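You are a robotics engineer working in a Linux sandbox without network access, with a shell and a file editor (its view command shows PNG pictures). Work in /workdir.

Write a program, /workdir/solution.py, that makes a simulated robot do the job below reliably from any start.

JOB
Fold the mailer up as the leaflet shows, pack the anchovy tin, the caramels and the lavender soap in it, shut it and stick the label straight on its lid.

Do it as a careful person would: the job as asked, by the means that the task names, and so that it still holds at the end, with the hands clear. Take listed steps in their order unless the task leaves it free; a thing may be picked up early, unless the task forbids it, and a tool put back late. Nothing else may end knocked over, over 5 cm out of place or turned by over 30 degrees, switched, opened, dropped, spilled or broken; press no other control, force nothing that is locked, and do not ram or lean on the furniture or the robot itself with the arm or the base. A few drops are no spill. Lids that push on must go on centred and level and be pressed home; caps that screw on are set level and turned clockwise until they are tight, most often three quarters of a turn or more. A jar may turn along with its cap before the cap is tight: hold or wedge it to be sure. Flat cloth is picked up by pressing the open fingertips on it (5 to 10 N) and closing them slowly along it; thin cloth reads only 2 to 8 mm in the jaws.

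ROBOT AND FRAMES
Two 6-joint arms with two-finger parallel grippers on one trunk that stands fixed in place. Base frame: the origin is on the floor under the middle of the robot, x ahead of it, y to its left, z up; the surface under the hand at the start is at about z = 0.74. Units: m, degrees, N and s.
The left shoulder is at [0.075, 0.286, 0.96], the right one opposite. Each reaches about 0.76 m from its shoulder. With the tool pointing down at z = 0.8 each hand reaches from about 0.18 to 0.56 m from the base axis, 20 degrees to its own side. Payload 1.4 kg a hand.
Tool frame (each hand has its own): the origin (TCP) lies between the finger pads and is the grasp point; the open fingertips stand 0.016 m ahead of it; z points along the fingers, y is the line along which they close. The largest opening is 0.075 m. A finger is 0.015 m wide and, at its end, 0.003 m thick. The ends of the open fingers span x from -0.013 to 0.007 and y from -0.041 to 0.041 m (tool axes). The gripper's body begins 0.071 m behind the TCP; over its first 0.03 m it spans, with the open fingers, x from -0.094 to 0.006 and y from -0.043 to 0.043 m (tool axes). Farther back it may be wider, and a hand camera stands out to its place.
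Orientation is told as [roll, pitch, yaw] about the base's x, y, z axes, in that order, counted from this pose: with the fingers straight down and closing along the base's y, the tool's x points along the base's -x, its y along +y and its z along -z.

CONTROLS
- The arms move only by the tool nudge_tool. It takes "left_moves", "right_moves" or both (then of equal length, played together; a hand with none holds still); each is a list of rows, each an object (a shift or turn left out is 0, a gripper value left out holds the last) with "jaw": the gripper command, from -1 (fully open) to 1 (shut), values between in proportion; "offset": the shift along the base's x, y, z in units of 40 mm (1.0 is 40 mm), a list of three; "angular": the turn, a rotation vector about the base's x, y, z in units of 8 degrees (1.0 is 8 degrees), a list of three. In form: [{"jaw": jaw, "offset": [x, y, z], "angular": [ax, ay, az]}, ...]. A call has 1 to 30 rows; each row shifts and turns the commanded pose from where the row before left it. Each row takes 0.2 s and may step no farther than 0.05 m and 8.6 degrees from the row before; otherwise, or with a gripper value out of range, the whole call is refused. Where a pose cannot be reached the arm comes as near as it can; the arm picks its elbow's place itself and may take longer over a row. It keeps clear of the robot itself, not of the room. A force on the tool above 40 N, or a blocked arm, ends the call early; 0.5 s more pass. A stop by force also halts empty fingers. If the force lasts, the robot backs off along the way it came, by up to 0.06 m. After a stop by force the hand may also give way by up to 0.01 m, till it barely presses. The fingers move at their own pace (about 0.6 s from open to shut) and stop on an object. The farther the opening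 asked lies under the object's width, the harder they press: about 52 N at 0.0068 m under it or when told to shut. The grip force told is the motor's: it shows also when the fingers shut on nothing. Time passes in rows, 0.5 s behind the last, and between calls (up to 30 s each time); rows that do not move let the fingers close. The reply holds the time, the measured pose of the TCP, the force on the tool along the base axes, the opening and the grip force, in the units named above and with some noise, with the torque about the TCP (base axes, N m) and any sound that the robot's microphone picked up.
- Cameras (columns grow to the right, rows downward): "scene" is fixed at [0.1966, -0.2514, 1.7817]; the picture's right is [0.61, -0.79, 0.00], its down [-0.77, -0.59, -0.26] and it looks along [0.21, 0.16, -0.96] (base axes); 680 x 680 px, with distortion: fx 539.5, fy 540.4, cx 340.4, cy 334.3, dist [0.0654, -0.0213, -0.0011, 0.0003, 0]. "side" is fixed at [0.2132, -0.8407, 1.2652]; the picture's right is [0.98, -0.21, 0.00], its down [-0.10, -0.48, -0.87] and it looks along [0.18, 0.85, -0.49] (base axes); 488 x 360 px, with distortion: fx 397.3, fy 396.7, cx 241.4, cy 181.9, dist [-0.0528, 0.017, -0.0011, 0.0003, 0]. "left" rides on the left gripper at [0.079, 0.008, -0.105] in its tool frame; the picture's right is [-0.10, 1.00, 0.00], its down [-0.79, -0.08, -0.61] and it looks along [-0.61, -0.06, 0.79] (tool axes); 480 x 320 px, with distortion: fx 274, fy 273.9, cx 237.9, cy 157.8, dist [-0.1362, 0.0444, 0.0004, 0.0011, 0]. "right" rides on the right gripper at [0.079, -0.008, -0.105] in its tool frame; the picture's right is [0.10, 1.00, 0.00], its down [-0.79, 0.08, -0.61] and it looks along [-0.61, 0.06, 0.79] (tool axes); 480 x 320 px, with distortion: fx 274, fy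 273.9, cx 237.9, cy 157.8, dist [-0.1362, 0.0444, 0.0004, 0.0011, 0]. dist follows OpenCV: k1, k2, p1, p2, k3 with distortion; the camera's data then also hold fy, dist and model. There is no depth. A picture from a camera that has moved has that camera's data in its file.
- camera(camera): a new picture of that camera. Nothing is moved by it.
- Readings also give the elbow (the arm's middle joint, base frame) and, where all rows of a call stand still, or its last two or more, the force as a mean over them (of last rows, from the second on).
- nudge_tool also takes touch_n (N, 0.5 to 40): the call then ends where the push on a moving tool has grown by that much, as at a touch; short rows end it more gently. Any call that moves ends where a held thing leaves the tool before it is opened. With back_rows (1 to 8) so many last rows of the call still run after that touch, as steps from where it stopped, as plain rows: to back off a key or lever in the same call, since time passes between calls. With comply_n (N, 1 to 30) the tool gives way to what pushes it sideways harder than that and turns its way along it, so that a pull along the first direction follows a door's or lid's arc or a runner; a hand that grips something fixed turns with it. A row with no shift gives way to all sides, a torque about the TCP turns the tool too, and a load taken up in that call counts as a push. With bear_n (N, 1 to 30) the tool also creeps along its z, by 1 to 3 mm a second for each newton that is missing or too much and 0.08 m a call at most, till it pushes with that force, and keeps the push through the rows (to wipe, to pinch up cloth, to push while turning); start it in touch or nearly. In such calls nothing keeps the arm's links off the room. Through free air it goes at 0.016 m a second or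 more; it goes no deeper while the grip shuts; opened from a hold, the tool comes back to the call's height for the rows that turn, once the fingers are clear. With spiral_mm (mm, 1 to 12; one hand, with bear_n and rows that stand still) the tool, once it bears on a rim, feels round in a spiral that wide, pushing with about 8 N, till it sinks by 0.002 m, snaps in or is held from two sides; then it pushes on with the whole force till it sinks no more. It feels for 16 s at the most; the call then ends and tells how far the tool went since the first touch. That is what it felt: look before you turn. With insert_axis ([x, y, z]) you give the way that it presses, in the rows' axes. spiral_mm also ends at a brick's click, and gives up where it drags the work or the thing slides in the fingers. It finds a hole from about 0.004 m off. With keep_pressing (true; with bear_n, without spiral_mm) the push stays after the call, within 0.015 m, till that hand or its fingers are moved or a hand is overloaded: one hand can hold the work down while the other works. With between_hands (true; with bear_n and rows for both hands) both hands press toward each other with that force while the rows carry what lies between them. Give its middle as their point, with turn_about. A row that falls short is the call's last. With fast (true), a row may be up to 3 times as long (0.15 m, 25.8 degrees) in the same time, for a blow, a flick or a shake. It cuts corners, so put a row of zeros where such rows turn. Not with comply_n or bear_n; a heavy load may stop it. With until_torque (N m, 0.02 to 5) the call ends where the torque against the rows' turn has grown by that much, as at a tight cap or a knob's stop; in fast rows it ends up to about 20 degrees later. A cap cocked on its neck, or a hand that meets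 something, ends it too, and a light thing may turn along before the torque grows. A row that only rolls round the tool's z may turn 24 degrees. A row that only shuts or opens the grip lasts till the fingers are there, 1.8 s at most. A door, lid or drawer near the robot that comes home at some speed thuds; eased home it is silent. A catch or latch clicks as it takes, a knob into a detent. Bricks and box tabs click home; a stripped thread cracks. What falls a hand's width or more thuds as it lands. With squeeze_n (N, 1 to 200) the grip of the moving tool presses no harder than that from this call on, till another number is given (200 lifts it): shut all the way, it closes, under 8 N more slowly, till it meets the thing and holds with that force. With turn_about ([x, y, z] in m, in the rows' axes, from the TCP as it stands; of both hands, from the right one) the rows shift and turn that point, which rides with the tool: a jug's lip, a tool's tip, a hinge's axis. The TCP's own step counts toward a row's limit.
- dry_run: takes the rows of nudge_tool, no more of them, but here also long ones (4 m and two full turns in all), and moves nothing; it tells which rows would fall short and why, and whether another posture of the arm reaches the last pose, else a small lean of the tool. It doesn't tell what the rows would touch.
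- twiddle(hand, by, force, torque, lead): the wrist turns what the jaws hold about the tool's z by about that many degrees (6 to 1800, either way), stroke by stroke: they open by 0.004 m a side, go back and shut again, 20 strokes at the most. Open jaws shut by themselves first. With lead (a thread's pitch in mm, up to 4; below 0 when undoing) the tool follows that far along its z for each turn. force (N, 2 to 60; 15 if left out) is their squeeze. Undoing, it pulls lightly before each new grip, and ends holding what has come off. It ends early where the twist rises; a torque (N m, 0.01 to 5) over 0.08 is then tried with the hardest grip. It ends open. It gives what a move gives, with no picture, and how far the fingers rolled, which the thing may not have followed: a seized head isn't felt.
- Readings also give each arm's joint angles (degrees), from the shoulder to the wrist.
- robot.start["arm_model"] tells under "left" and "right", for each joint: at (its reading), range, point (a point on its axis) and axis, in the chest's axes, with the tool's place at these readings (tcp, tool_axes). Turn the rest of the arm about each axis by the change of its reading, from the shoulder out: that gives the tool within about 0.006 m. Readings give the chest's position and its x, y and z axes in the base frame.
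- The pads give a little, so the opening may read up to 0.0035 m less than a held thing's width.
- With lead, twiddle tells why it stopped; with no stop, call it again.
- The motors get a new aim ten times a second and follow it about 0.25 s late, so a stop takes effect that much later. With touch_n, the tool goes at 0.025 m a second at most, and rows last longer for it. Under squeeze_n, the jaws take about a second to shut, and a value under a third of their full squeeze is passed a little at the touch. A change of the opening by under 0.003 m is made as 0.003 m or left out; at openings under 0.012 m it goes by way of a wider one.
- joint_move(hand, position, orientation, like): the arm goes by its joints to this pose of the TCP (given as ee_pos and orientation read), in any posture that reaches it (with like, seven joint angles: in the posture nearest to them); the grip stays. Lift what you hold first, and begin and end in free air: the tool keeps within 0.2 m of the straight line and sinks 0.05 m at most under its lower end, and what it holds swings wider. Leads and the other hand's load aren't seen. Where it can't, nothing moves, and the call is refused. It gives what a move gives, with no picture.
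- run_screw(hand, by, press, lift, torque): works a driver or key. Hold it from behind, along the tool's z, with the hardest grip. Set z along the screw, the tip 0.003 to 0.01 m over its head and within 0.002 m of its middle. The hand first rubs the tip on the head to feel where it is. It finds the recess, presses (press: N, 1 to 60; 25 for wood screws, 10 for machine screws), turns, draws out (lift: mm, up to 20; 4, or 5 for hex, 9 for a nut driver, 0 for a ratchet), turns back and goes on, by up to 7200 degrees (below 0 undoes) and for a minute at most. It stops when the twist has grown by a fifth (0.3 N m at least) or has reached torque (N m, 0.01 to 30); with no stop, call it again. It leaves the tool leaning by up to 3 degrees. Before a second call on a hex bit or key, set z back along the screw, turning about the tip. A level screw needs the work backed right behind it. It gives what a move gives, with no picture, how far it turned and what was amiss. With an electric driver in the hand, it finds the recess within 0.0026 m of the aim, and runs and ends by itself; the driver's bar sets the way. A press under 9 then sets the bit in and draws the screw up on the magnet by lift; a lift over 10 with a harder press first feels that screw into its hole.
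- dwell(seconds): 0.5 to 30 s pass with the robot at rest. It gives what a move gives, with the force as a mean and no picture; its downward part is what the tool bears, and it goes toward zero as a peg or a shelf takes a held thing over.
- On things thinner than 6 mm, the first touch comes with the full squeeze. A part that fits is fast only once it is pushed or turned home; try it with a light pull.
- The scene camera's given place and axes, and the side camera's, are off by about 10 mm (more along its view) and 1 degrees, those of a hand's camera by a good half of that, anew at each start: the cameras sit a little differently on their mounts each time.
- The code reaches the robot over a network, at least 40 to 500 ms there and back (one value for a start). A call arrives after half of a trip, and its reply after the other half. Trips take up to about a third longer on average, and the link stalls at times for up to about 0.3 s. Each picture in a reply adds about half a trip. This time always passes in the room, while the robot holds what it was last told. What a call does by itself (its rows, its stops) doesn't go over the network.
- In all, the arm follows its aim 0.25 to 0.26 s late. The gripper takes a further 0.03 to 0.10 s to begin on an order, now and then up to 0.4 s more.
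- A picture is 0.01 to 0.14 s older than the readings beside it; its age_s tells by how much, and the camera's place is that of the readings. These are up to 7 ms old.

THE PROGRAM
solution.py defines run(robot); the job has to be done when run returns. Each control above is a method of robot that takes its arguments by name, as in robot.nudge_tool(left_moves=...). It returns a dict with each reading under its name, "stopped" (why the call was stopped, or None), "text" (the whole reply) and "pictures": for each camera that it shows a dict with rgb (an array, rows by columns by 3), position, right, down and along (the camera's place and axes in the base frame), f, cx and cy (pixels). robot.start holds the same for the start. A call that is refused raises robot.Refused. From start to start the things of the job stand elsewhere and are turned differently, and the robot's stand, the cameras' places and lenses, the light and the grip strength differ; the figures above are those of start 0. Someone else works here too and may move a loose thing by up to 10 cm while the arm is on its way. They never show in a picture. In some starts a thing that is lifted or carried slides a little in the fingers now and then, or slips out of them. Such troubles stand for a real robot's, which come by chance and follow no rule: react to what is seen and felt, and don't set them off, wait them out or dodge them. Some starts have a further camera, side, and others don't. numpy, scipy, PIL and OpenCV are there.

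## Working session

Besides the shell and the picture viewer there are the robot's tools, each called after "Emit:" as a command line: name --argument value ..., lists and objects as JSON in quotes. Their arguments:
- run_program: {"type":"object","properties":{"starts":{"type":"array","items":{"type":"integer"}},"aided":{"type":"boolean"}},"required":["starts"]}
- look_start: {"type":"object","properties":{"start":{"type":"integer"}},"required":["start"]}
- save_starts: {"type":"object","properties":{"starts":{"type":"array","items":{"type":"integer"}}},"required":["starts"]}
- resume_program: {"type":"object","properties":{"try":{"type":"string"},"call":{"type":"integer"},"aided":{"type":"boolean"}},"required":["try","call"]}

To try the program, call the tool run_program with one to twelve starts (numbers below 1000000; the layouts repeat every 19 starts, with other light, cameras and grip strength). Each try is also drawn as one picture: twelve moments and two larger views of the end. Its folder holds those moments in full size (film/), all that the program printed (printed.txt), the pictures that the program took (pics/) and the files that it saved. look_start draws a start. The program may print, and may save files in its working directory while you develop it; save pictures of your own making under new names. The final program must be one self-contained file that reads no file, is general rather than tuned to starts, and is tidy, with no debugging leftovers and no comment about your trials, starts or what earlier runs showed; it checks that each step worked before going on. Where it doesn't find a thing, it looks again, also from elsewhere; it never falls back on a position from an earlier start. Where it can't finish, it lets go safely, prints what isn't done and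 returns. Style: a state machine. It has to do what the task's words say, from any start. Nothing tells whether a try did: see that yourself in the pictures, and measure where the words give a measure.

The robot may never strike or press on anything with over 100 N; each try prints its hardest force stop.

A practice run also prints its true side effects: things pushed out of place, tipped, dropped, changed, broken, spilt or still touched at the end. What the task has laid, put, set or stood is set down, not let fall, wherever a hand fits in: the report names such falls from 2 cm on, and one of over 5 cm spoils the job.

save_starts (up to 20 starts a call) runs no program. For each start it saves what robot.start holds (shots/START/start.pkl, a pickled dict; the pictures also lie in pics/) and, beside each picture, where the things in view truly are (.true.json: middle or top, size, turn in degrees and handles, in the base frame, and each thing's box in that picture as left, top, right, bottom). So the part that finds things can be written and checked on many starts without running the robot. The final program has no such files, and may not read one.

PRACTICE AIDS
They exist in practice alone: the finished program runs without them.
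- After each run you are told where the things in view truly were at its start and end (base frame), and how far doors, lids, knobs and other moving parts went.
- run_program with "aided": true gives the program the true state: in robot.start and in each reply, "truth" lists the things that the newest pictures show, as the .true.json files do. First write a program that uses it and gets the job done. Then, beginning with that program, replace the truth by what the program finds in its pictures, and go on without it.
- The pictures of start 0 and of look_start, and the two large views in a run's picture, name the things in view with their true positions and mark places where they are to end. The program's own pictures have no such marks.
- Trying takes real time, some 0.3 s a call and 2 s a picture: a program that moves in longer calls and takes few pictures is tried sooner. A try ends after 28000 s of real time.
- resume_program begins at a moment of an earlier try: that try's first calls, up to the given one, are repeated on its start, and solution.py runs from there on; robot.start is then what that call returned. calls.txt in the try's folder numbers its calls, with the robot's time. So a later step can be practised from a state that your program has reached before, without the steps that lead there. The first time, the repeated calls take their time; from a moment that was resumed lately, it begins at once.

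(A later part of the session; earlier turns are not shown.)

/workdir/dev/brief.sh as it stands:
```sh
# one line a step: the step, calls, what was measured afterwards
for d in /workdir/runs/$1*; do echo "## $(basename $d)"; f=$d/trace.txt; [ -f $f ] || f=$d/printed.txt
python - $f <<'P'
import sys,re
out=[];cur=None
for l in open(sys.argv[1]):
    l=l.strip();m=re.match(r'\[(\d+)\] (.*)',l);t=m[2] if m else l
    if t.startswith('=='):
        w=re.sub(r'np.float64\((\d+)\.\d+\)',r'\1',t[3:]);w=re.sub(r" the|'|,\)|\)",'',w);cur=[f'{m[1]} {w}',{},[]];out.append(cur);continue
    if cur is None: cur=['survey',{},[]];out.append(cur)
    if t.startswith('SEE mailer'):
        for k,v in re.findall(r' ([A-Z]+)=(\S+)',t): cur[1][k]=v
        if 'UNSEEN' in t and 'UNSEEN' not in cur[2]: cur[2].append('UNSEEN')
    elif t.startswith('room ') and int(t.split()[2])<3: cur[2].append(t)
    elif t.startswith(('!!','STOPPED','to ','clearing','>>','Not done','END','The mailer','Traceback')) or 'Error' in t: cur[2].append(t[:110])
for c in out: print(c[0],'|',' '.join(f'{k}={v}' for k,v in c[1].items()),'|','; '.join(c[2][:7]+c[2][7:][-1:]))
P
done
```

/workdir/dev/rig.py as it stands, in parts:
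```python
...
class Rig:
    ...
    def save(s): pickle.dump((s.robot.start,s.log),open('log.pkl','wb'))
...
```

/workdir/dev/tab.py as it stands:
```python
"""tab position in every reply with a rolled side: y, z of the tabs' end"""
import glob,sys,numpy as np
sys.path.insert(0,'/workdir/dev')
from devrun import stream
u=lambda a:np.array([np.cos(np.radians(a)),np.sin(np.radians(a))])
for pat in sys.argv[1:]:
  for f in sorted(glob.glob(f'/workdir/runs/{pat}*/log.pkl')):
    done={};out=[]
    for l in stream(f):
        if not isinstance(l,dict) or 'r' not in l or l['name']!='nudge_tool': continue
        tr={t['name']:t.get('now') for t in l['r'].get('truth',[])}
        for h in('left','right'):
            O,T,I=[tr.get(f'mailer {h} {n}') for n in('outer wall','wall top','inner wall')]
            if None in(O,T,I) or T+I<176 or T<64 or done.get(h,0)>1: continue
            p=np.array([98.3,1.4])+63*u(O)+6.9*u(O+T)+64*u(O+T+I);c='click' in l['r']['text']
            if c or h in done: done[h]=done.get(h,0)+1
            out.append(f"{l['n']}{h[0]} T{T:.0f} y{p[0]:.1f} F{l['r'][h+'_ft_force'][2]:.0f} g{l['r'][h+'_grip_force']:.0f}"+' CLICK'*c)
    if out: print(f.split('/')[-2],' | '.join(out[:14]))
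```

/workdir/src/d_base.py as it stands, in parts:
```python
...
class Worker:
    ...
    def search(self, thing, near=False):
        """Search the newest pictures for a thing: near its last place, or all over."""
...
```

Emit:
resume_program --try "077_start5" --call 549 --aided true

```text
start 5: the program ran to its end; ended at 1698 s after 500 calls; force stops 0; side effects: none; picture: runs/094_start5/film.png
truly, at the start (base frame, m): mailer middle [0.387, -0.059, 0.741], turned -102.0 degrees; anchovy tin middle [0.393, 0.273, 0.749], turned -74.0 degrees; mailer inside top [0.391, -0.06, 0.743], turned -102.0 degrees; caramels middle [0.613, 0.199, 0.749], turned 107.0 degrees; lavender soap middle [0.326, -0.37, 0.749], turned 77.0 degrees; label middle [0.448, -0.416, 0.815], turned -95.0 degrees; mailer left front ear middle [0.326, 0.078, 0.741], turned to -0.0 degrees (shut 90.0, open 0.0); mailer front wall middle [0.299, -0.04, 0.741], turned to 0.0 degrees (shut 90.0, open 0.0); mailer left outer wall middle [0.415, 0.068, 0.741], turned to -0.0 degrees (shut 90.0, open 0.0); mailer right front ear middle [0.274, -0.159, 0.741], turned to -0.0 degrees (shut 90.0, open 0.0); mailer left wall top middle [0.422, 0.102, 0.741], turned to 0.0 degrees (shut 90.0, open 0.0); mailer right outer wall middle [0.359, -0.186, 0.741], turned to -0.0 degrees (shut 90.0, open 0.0); mailer right wall top middle [0.352, -0.22, 0.741], turned to 0.0 degrees (shut 90.0, open 0.0); mailer left inner wall middle [0.429, 0.135, 0.741], turned to 0.0 degrees (shut 90.0, open 0.0); mailer right inner wall middle [0.345, -0.254, 0.741], turned to 0.0 degrees (shut 90.0, open 0.0); mailer right back ear middle [0.448, -0.197, 0.741], turned to 0.0 degrees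 (shut 90.0, open 0.0)
truly, at the end (base frame, m): label middle [0.405, -0.022, 0.804], turned -89.0 degrees; mailer right wall top middle [0.396, -0.095, 0.804], turned to 92.6 degrees (shut 90.0, open 0.0); mailer left wall top middle [0.397, 0.095, 0.804], turned to 93.7 degrees (shut 90.0, open 0.0); mailer right outer wall middle [0.396, -0.098, 0.773], turned to 89.6 degrees (shut 90.0, open 0.0); mailer left outer wall middle [0.397, 0.099, 0.773], turned to 89.6 degrees (shut 90.0, open 0.0); mailer right inner wall middle [0.396, -0.091, 0.773], turned to 86.8 degrees (shut 90.0, open 0.0); mailer right lid wing middle [0.397, -0.086, 0.779], turned to 92.8 degrees (shut 90.0, open 0.0); mailer left lid wing middle [0.398, 0.087, 0.779], turned to 89.8 degrees (shut 90.0, open 0.0); mailer left inner wall middle [0.397, 0.091, 0.773], turned to 85.6 degrees (shut 90.0, open 0.0); label feeder middle [0.484, -0.419, 0.777], turned -95.0 degrees; mailer lid middle [0.397, 0.0, 0.802], turned to 91.2 degrees (shut 90.0, open 0.0); mailer front wall middle [0.337, 0.001, 0.773], turned to 89.3 degrees (shut 90.0, open 0.0); mailer tuck flap middle [0.34, 0.0, 0.772], turned to 88.4 degrees (shut 90.0, open 0.0); mailer back wall middle [0.455, 0.0, 0.773], turned to 91.1 degrees (shut 90.0, open 0.0)
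truly, parts that move: mailer left front ear turns from 90 (shut) to 0 (open) degrees: -0 at the start, -0 to 90.8 on the way, 89.5 at the end; mailer front wall turns from 90 (shut) to 0 (open) degrees: 0 at the start, 0 to 92.3 on the way, 89.3 at the end; mailer left outer wall turns from 90 (shut) to 0 (open) degrees: -0 at the start, -0 to 90.4 on the way, 89.6 at the end; mailer right front ear turns from 90 (shut) to 0 (open) degrees: -0 at the start, -0 to 95.8 on the way, 89.5 at the end; mailer left wall top turns from 90 (shut) to 0 (open) degrees: 0 at the start, 0 to 98.2 on the way, 93.7 at the end; mailer right outer wall turns from 90 (shut) to 0 (open) degrees: -0 at the start, -0 to 90.8 on the way, 89.6 at the end; mailer right wall top turns from 90 (shut) to 0 (open) degrees: 0 at the start, 0 to 94.1 on the way, 92.6 at the end; mailer left inner wall turns from 90 (shut) to 0 (open) degrees: 0 at the start, 0 to 107.4 on the way, 85.6 at the end
```

```bash
cd /workdir; r=$(ls runs | tail -1); bash dev/brief.sh $r | cut -c1-260; python dev/tab.py ${r:0:3} | cut -c1-500
```

```text
## 094_start5
survey |  | 
549 roll right side in (right, 8 | F=90(88) B=90(88) LFE=88(83) LBE=82(80) LW=-2(-1) RFE=90(90) RBE=90 RO=90(90) RT=90(92) RI=90(87) L=-4 | >> heard: click, click
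612 raise left side (left | LFE=85(83) RW=-2 LT=14(4) LI=15(25) LO=39(38) LBE=84(84) | 
662 roll left side in (left, 8 | LI=90(86) LT=90(93) LFE=90(90) LBE=90(90) LO=90(90) | >> heard: click, click
707 pack anchovy tin (anchovy tin |  | 
746 pack caramels (caramels |  | 
800 pack lavender soap (lavender soap |  | 
836 fold right wing in (right, 155 | RW=94(93) | 
879 fold left wing in (left, 155 | LW=92(90) | 
923 crease tuck flap (105 | LW=92(90) L=2 T=57(57) | 
957 shut lid (110 | L=94(91) T=90(88) | 
986 stick label on (50, -30 | L=96(91) LI=90(86) | The mailer is folded, packed, shut and labelled.; END None 1049 1366s 15:07 BW=91 FW=89 LBE=90? LFE=90? LIW=86 LLW=90 LOW=90 LWT=94 L=91 RBE=90? RFE=90? RIW=87 
094_start5 589r T70 y91.9 F-3 g35 | 590r T70 y90.4 F-0 g0 | 591r T72 y91.8 F3 g12 | 592r T74 y91.9 F15 g14 | 593r T80 y91.8 F18 g11 CLICK | 594r T81 y91.9 F15 g12 | 690l T69 y87.5 F13 g10 | 691l T83 y91.1 F12 g1 CLICK | 692l T85 y91.2 F18 g1
```

View /workdir/runs/094_start5/film.png

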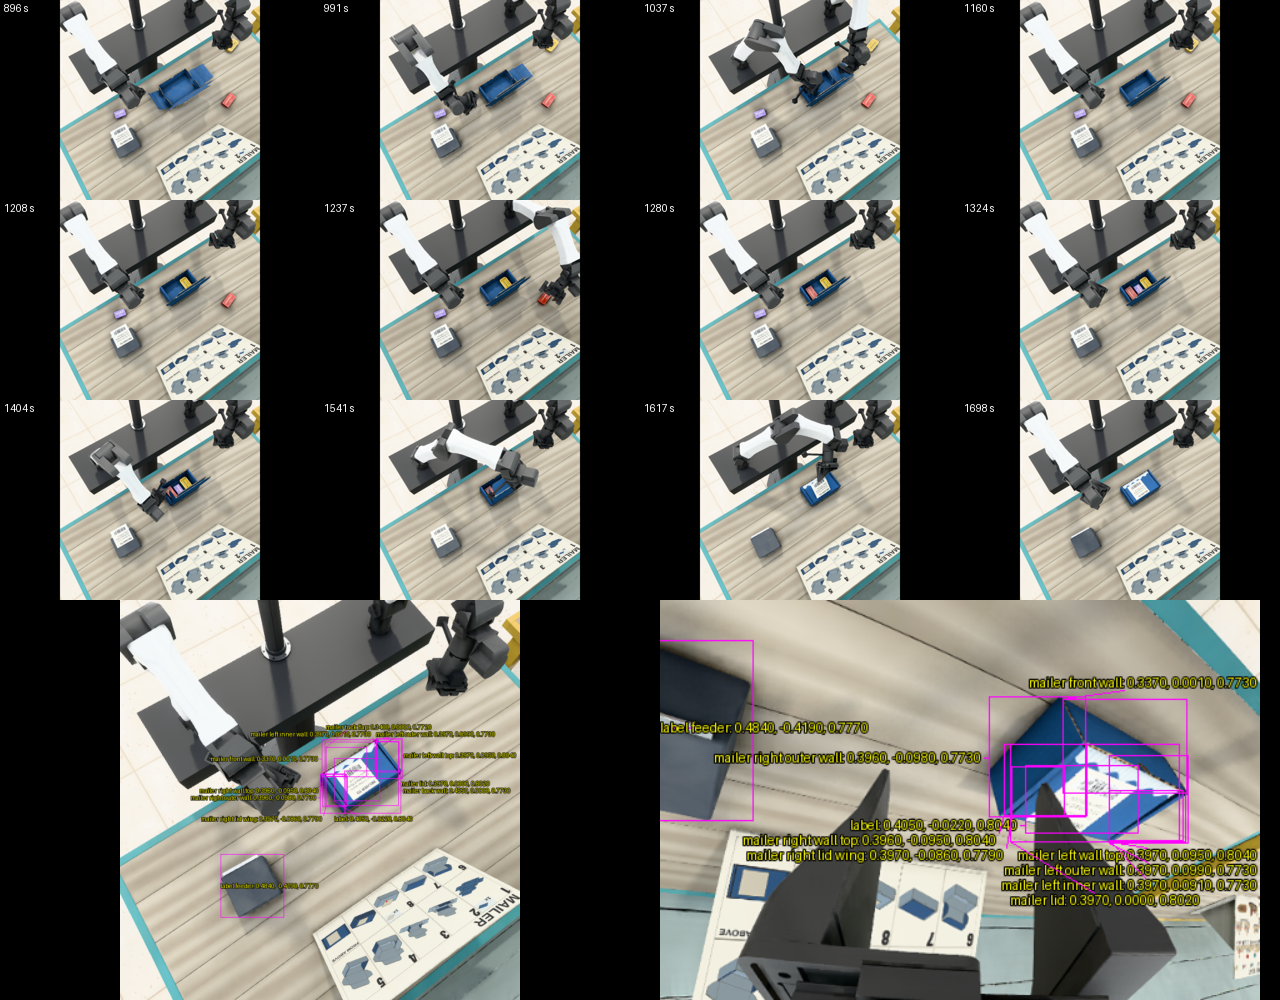

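```bash
cd /workdir; r=094_start5; awk '/== stick/{p=1} p' runs/$r/trace.txt | grep -v "locate\|scan" | cut -c1-150; ls runs/$r/pics | grep png | tail -22 | tr '\n' ' '
```

```text
  [986] == stick the label on (50, -30)
  [987] room r 20
  [990] SEE feeder  448 -406 y-3.4 err -0 10 1.6 0.0s
  [995] pinched 0.0004 r [  24.6 -412.4   86.5] miss [ -2.    0.7 -13.5] felt [ 2.6 -3.1 -4.7]
  [1000] peeled (131, np.float64(0.04580152671755725)) r [  26.  -410.7  168.9] miss [-1.3 -1.2 -3.9] felt [ 1.2 -1.3 -0.8]
  [1001] room r 7
  [1005] SEE mailer  388 7 y0.8 err -9 7 1.8 0.2s
  [1019] SEE mailer  388 7 y0.9 err -9 7 1.9 L=95(91) LI=90(86) 0.2s
  [1019] SEE label  397 -15 y2.1 err -8 7 1.1 0.1s
  [1020] room r 28
  [1024] SEE mailer  387 7 y0.9 err -10 7 1.9 L=95(91) LI=90(86) 0.2s
  [1044] room r 87
  [1049] SEE mailer  387 7 y0.8 err -10 7 1.8 L=95(91) LI=90(86) 0.3s
  [1049] SEE mailer  387 7 y0.8 err -10 7 1.8 L=96(91) LI=90(86) 0.3s
--- snapshot at call 1049
The mailer is folded, packed, shut and labelled.
END None 1049 1366s 15:07 BW=91 FW=89 LBE=90? LFE=90? LIW=86 LLW=90 LOW=90 LWT=94 L=91 RBE=90? RFE=90? RIW=87 RLW=93 ROW=90 RWT=93 TF=88 | 397 0 741 y
cpu 26s mem 221MB
895_left.png 896_right.png 901_scene.png 902_right.png 931_scene.png 932_side.png 933_left.png 934_right.png 937_scene.png 938_left.png 939_right.png 944_scene.png 945_left.png 975_scene.png 976_side.png 977_left.png 978_right.png 981_scene.png 982_left.png 983_right.png 988_scene.png 989_right.png 
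```

```bash
cd /workdir; ls runs/094_start5/pics | grep png | sort -n | tail -22 | tr '\n' ' '; python - <<'E'
from PIL import Image
import glob,re
d='runs/094_start5/pics/'
fs=sorted(glob.glob(d+'*.png'),key=lambda f:int(re.search(r'/(\d+)_',f)[1]))
fs=[f for f in fs if int(re.search(r'/(\d+)_',f)[1])>=988 and ('right' in f or 'side' in f)]
print(fs)
W=Image.new('RGB',(480*3,330*3))
for i,f in enumerate(fs[:9]): W.paste(Image.open(f).resize((480,330)),(480*(i%3),330*(i//3)))
W.save('/tmp/v.png')
E
```

```text
1040_left.png 1041_right.png 1044_right.png 1045_scene.png 1052_scene.png 1053_side.png 1054_left.png 1055_right.png 1058_scene.png 1059_left.png 1060_right.png 1071_scene.png 1072_side.png 1073_left.png 1074_right.png 1077_scene.png 1078_left.png 1079_right.png 1101_scene.png 1102_side.png 1103_left.png 1104_right.png []
```

View /tmp/v.png

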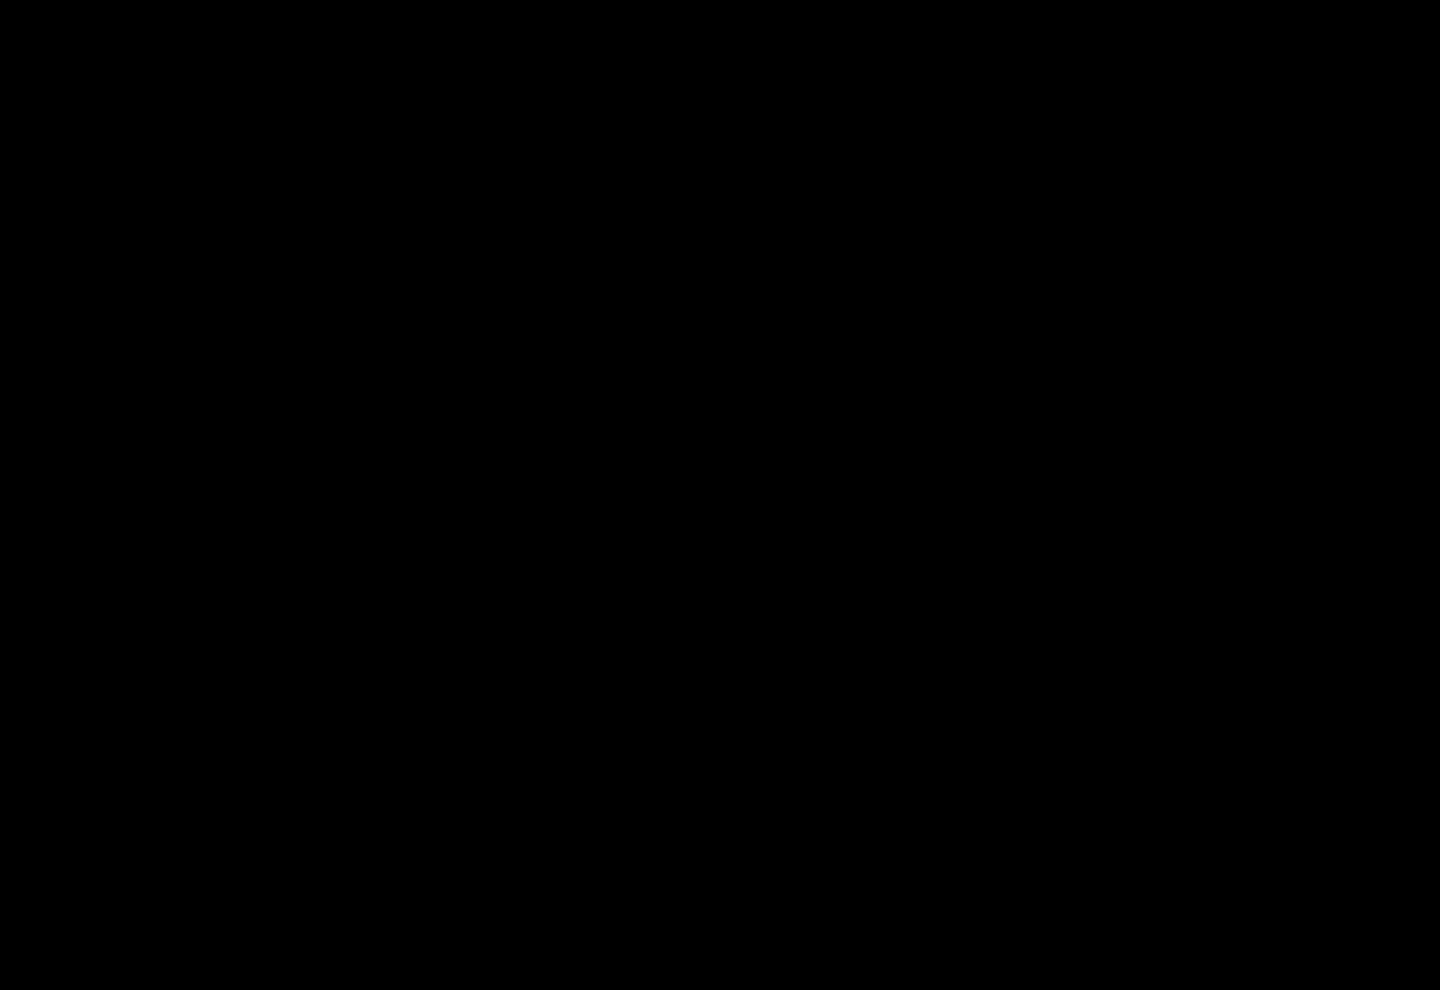

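```bash
cd /workdir; wc -l src/*.py; cat solution.py; ls runs | tail -20
```

```text
   460 src/a_motion.py
    71 src/b_mailer.py
   124 src/c_room.py
   408 src/c_sight.py
   306 src/d_base.py
   433 src/e_fold.py
   153 src/f_pack.py
   173 src/g_lid.py
   246 src/h_plan.py
   151 src/z_job.py
  2525 total
import sys; sys.path.insert(0,'/workdir/dev')
from rig2 import *
def run(robot):
    w,spy=begin(robot,'077_start5',549); drive(w,mishaps=4)
077_start7
077_start8
077_start9
078_start5
079_start5
080_start5
081_start5
082_start5
083_start5
084_start5
085_start5
086_start5
087_start5
088_start5
089_start5
090_start5
091_start5
092_start5
093_start5
094_start5
```

```bash
cd /workdir; cat src/g_lid.py
```

```text
# ---------------------------------------------------------------- the lid and the label

LID_TOP = 0.0657
LABEL_PLACE = frame([0.0, -0.02, LID_TOP])  # as the leaflet shows it from above


def across(tilt, lean=30.0):
    """Axes of the right tool with its jaws across the lid's edge."""
    return aim(0, tilt, 0) @ DOWN @ aim(90, 0, lean)


class Closer(Packer):
    """The moves that shut the mailer and label it."""

    peeled = labelled = False

    def fold_wing(self, hand, fold):
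        s, wing, helper = SIDE[hand], hand + " wing", OTHER[hand]
        swings = [(48, -6, -32), (46, -2, -31), (40, 39, -30)]

        def station(a):
            lid = self.angles["lid"] + np.interp(a, [0, 18, 45, 90, 155], [0, 11, 8, 2, -5])
            T = folded({**self.angles, wing: a, "lid": lid})[wing]
            R = sided(hand, *[np.interp(a, [0, 75, 155], k) for k in zip(*swings)])
            return tip_at(place(T, [0.176, s * 0.129, -0.005]), R), T[:3, 2], np.zeros(3)

        self.hold_side(helper, 14, -0.015)
        self.approach(hand, shifted(station(self.angles[wing] - 18)[0], [0, 0.04 * s, 0.01]), 0.12, SHUT)
        self.go(hand, station(self.angles[wing] - 18)[0], step=0.012, rest=1, free=True)
        self.hands.settle(hand)
        force = self.swing(hand, wing, fold, station, 2.0, most=4.5, step=10, gain=100)
        self.set_crease(hand, wing, station, min(force, 1.5))
        self.leave(hand, -0.012 * station(self.angles[wing])[1], 0.06)
        self.let_go(helper)

    def crease_tuck(self, fold):
        """Pinch the tuck flap and turn it forward about its crease, while the lid is bent back."""
        def pinched(lid, tuck, depth=0.25):
            T = folded({**self.angles, "lid": lid, "tuck": tuck})["tuck"]
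            return tip_at(place(T, [depth, 0.0, CARD / 2]), across(self.angles["back"] - 90 + lid + tuck, 34))

        def bend(*stops):
            for last, stop in zip(stops, stops[1:]):
                marks = np.linspace(last, stop, 7)[1:]
                self.angles.update(lid=stop[0], tuck=stop[1])
                self.follow({"right": [pinched(*m[:2]) for m in marks]}, pushes={"right": [m[2] * AHEAD for m in marks]})
                self.trace(f"bent {stop}", "right")

        self.hold_side("left", 14, -0.015)
        self.approach("right", shifted(pinched(self.angles["lid"], self.angles["tuck"], 0.257), -0.1 * LEFT), 0.15, jaws_at(0.04))
        lid, tuck = self.angles["lid"], self.angles["tuck"]
        self.go("right", pinched(lid, tuck), step=0.012, rest=1, free=True)
        self.hands.settle("right")
        self.hands.grip("right", SHUT, squeeze_n=30)
        self.trace(f"pinched {self.hands['right'].opening}", "right")
        bend((lid, tuck, 0), *[stop for stop in ((-3, 28, 2.2), (-10, 66, 3.0)) if stop[1] > tuck + 10], (-22, fold, 3.4))
        self.hands.call("dwell", seconds=8)
        self.folds["tuck"] = fold
        bend((-22, fold, 3.4), (-8, 78, 1.2), (2, 58, -0.5))
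        self.hands.grip("right", jaws_at(0.03), squeeze_n=200)
        self.go("right", pinched(0, 58, 0.305), step=0.015)
        self.let_go("left")

    def shut_lid(self, tuck):
        """Lead the open right fingertips, one on the tuck flap and one behind the lid.

        The flap is bent no farther than it takes to get it in: its spring holds the lid shut.
        """
        # For each stop: the angles of the lid and the flap; how far (mm) from their crease the one tip lies on the
        # flap, and the other down the lid and off it; and the push (N) down the lid and into it.
        stops = [[0, 44, 38, -26, 16, 0, 0], [2, 63, 36, -14, 16, 1.2, 0], [6, 80, 35, -2, 14, 2.8, -0.3], [9, 96, 34, 12, 7, 3.7, -0.5],
                 [12, tuck - 8, 34, 22, 0, 4, -0.3], [30, tuck - 6, 34, 24, 0, 3.6, 2.0], [45, tuck - 5, 34, 26, 0, 2.8, 2.2],
                 [56, tuck, 34, 27, 0, 2.5, 2.2], [69, tuck, 33, 27, 0, 2, 2.4], [73, 75, 27, 26, 0, 0.5, 3],
                 [81, 25, 22, 25, 0, 0, 3.5], [91, -8, 22, 24, 0, 0, 7]]

        def station(stop):
            panels = folded({**self.angles, "lid": stop[0], "tuck": stop[1]})
            lead = place(panels["tuck"], [0.2368 + stop[2] / 1000, 0.015, 0])
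            trail = place(panels["lid"], [0.2368 - stop[3] / 1000, 0.015, -stop[4] / 1000])
            R = across(np.degrees(np.arctan2(trail[2] - lead[2], trail[0] - lead[0])))
            return tip_at((lead + trail) / 2, R), jaws_at(length(lead - trail)), panels["lid"][:3, :3] @ [-stop[5], 0, stop[6]]

        first, jaw, _ = station(stops[0])
        self.approach("right", first, 0.205, jaw)
        self.hands.settle("right")
        for last, stop in zip(stops, stops[1:]):
            poses, jaws, pushes = zip(*[station(k) for k in np.linspace(last, stop, 5)[1:]])
            self.angles.update(lid=stop[0], tuck=max(stop[1], 90))
            self.follow({"right": poses}, {"right": jaws}, {"right": pushes}, squeeze_n=20)
            self.trace(f"forked {stop[:5]} {self.hands['right'].opening}", "right")
        self.hands.call("dwell", seconds=15)
        self.let_go("right", 0.05)

    def at_feeder(self, tilt, lean):
        """Poses before the free end of the label, on the way to it, on it, and as it comes off."""
        return [self.sight.pose("feeder") @ tip_at([x, 0, z], across(tilt + more, lean))
                for x, z, more in ((-0.075, 0.078, 0), (-0.06, 0.076, 0), (-0.032, 0.073, 0), (-0.034, 0.095, 0), (-0.03, 0.125, 0), (-0.03, 0.165, 5))]

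    def label_grip(self):
        """The tilt and the lean with which the right hand has room at the feeder."""
        if not self.peeled:
            router = Router(self.hands, "right", self.solids("feeder", *GOODS), 0.03)
            self.pinch = max(((tilt, lean) for tilt in (50, 45, 56, 40, 35) for lean in (-15, -30, 0, -45, 15)),
                             key=lambda way: min(0.015, router.room(self.at_feeder(*way)).min()))
        return self.pinch

    def peel_label(self, tilt, lean):
        """Pinch the free end of the label and draw it off the feeder."""
        aimed = self.at_feeder(tilt, lean)[0]
        self.travel("right", aimed, 0.11, jaws_at(0.03))
        self.take_views(["right", "scene"])
        seen, poses = self.locate("feeder", 0.001), self.at_feeder(tilt, lean)
        if not seen or length((poses[0] - aimed)[:3, 3]) > 0.012:
            raise Moved("the label feeder has moved")
        self.hands.go("right", *poses[1:3], step=0.006, rest=1, free=True)
        self.hands.settle("right")
        self.hands.grip("right", SHUT, squeeze_n=20)
        self.trace(f"pinched {self.hands['right'].opening}", "right")
        self.hands.go("right", *poses[3:], step=0.005, rest=1)
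        self.take_views()
        self.trace(f"peeled {agreement(self.fit(['feeder'], {})[2], 'feeder')}", "right")
        self.peeled = True
        self.loads["right"] = place(inverse(tip_at([0, 0, 0], across(90, lean))), [[x, y, 0] for x in (0.03, 0.07) for y in (-0.04, 0.04)])

    def lay_label(self, lean):
        """Set the far edge of the label on the lid, and lower the rest about it."""
        def arc(a):
            return LABEL_PLACE @ tip_at([0.048 - 0.073 * np.cos(np.radians(a)), 0, 0.073 * np.sin(np.radians(a))], across(55, lean))

        self.approach("right", shifted(arc(42), 0.025 * UP), 0.16)
        self.go("right", shifted(arc(42), 0.008 * UP), step=0.008, rest=1, free=True)
        self.hands.settle("right")
        self.follow({"right": [arc(a) for a in np.linspace(42, 22, 8)]}, rest=1)
        self.follow({"right": [arc(a) for a in np.linspace(22, 3, 8)]}, pushes={"right": -1.5 * UP}, rest=1)
        self.loads.pop("right", None)
        self.go("right", shifted(arc(3), [0.004, 0, 0.006]), step=0.002, jaw=jaws_at(0.014), squeeze_n=200, rest=2)
        self.go("right", shifted(arc(3), [-0.012, 0, 0.008]), step=0.002, rest=2)
        self.go("right", shifted(arc(3), [-0.035, 0, 0.012]), step=0.003, rest=2)

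    def dab_label(self, where=LABEL_PLACE):
        """Press the label on all over with the open fingertips, from its far edge to its near one."""
        def at(x, z):
            return where @ tip_at([x, 0, z], aim(0, 12, 0), SPINE)

        self.approach("right", at(0.036, 0.03), 0.11, jaws_at(0.022))
        for opening in (0.022, 0.066):
            self.go("right", at(0.036, 0.012), jaw=jaws_at(opening), rest=2)
            for x in np.linspace(0.039, -0.041, 8):
                self.follow({"right": [at(x, z) for z in (0.008, 0.003, 0, 0, 0, 0, 0.002, 0.008)]},
                            pushes={"right": [-force * UP for force in (0, 0, 3, 8, 8, 8, 0, 0)]})
        self.go("right", at(-0.041, 0.055))

    def find_label(self):
        """The local pose of the label, if it lies on the lid."""
        self.look(0.002)
        self.sight.suppose("label", self.box @ LABEL_PLACE)
        where = inverse(self.box) @ self.sight.pose("label") if self.locate("label", 0.004) else None
        del self.sight.heights["label"]
        return where if where is not None and length(where[:2, 3]) < 0.06 else None

    def stick_label(self, tilt, lean):
        where = self.find_label() if self.peeled and "right" not in self.loads else None
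        if where is None:
            if "right" not in self.loads:
                self.peel_label(tilt, lean)
            self.lay_label(lean)
            self.go("right", LABEL_PLACE @ tip_at([-0.06, 0, 0.06], across(30, lean)), rest=1, free=True)
            where = self.find_label()
        self.expect(where is not None, "the label isn't on the lid")
        self.dab_label(frame(where[:3, 3], rz(wrap(heading(where), 90))))
        self.labelled = True
```

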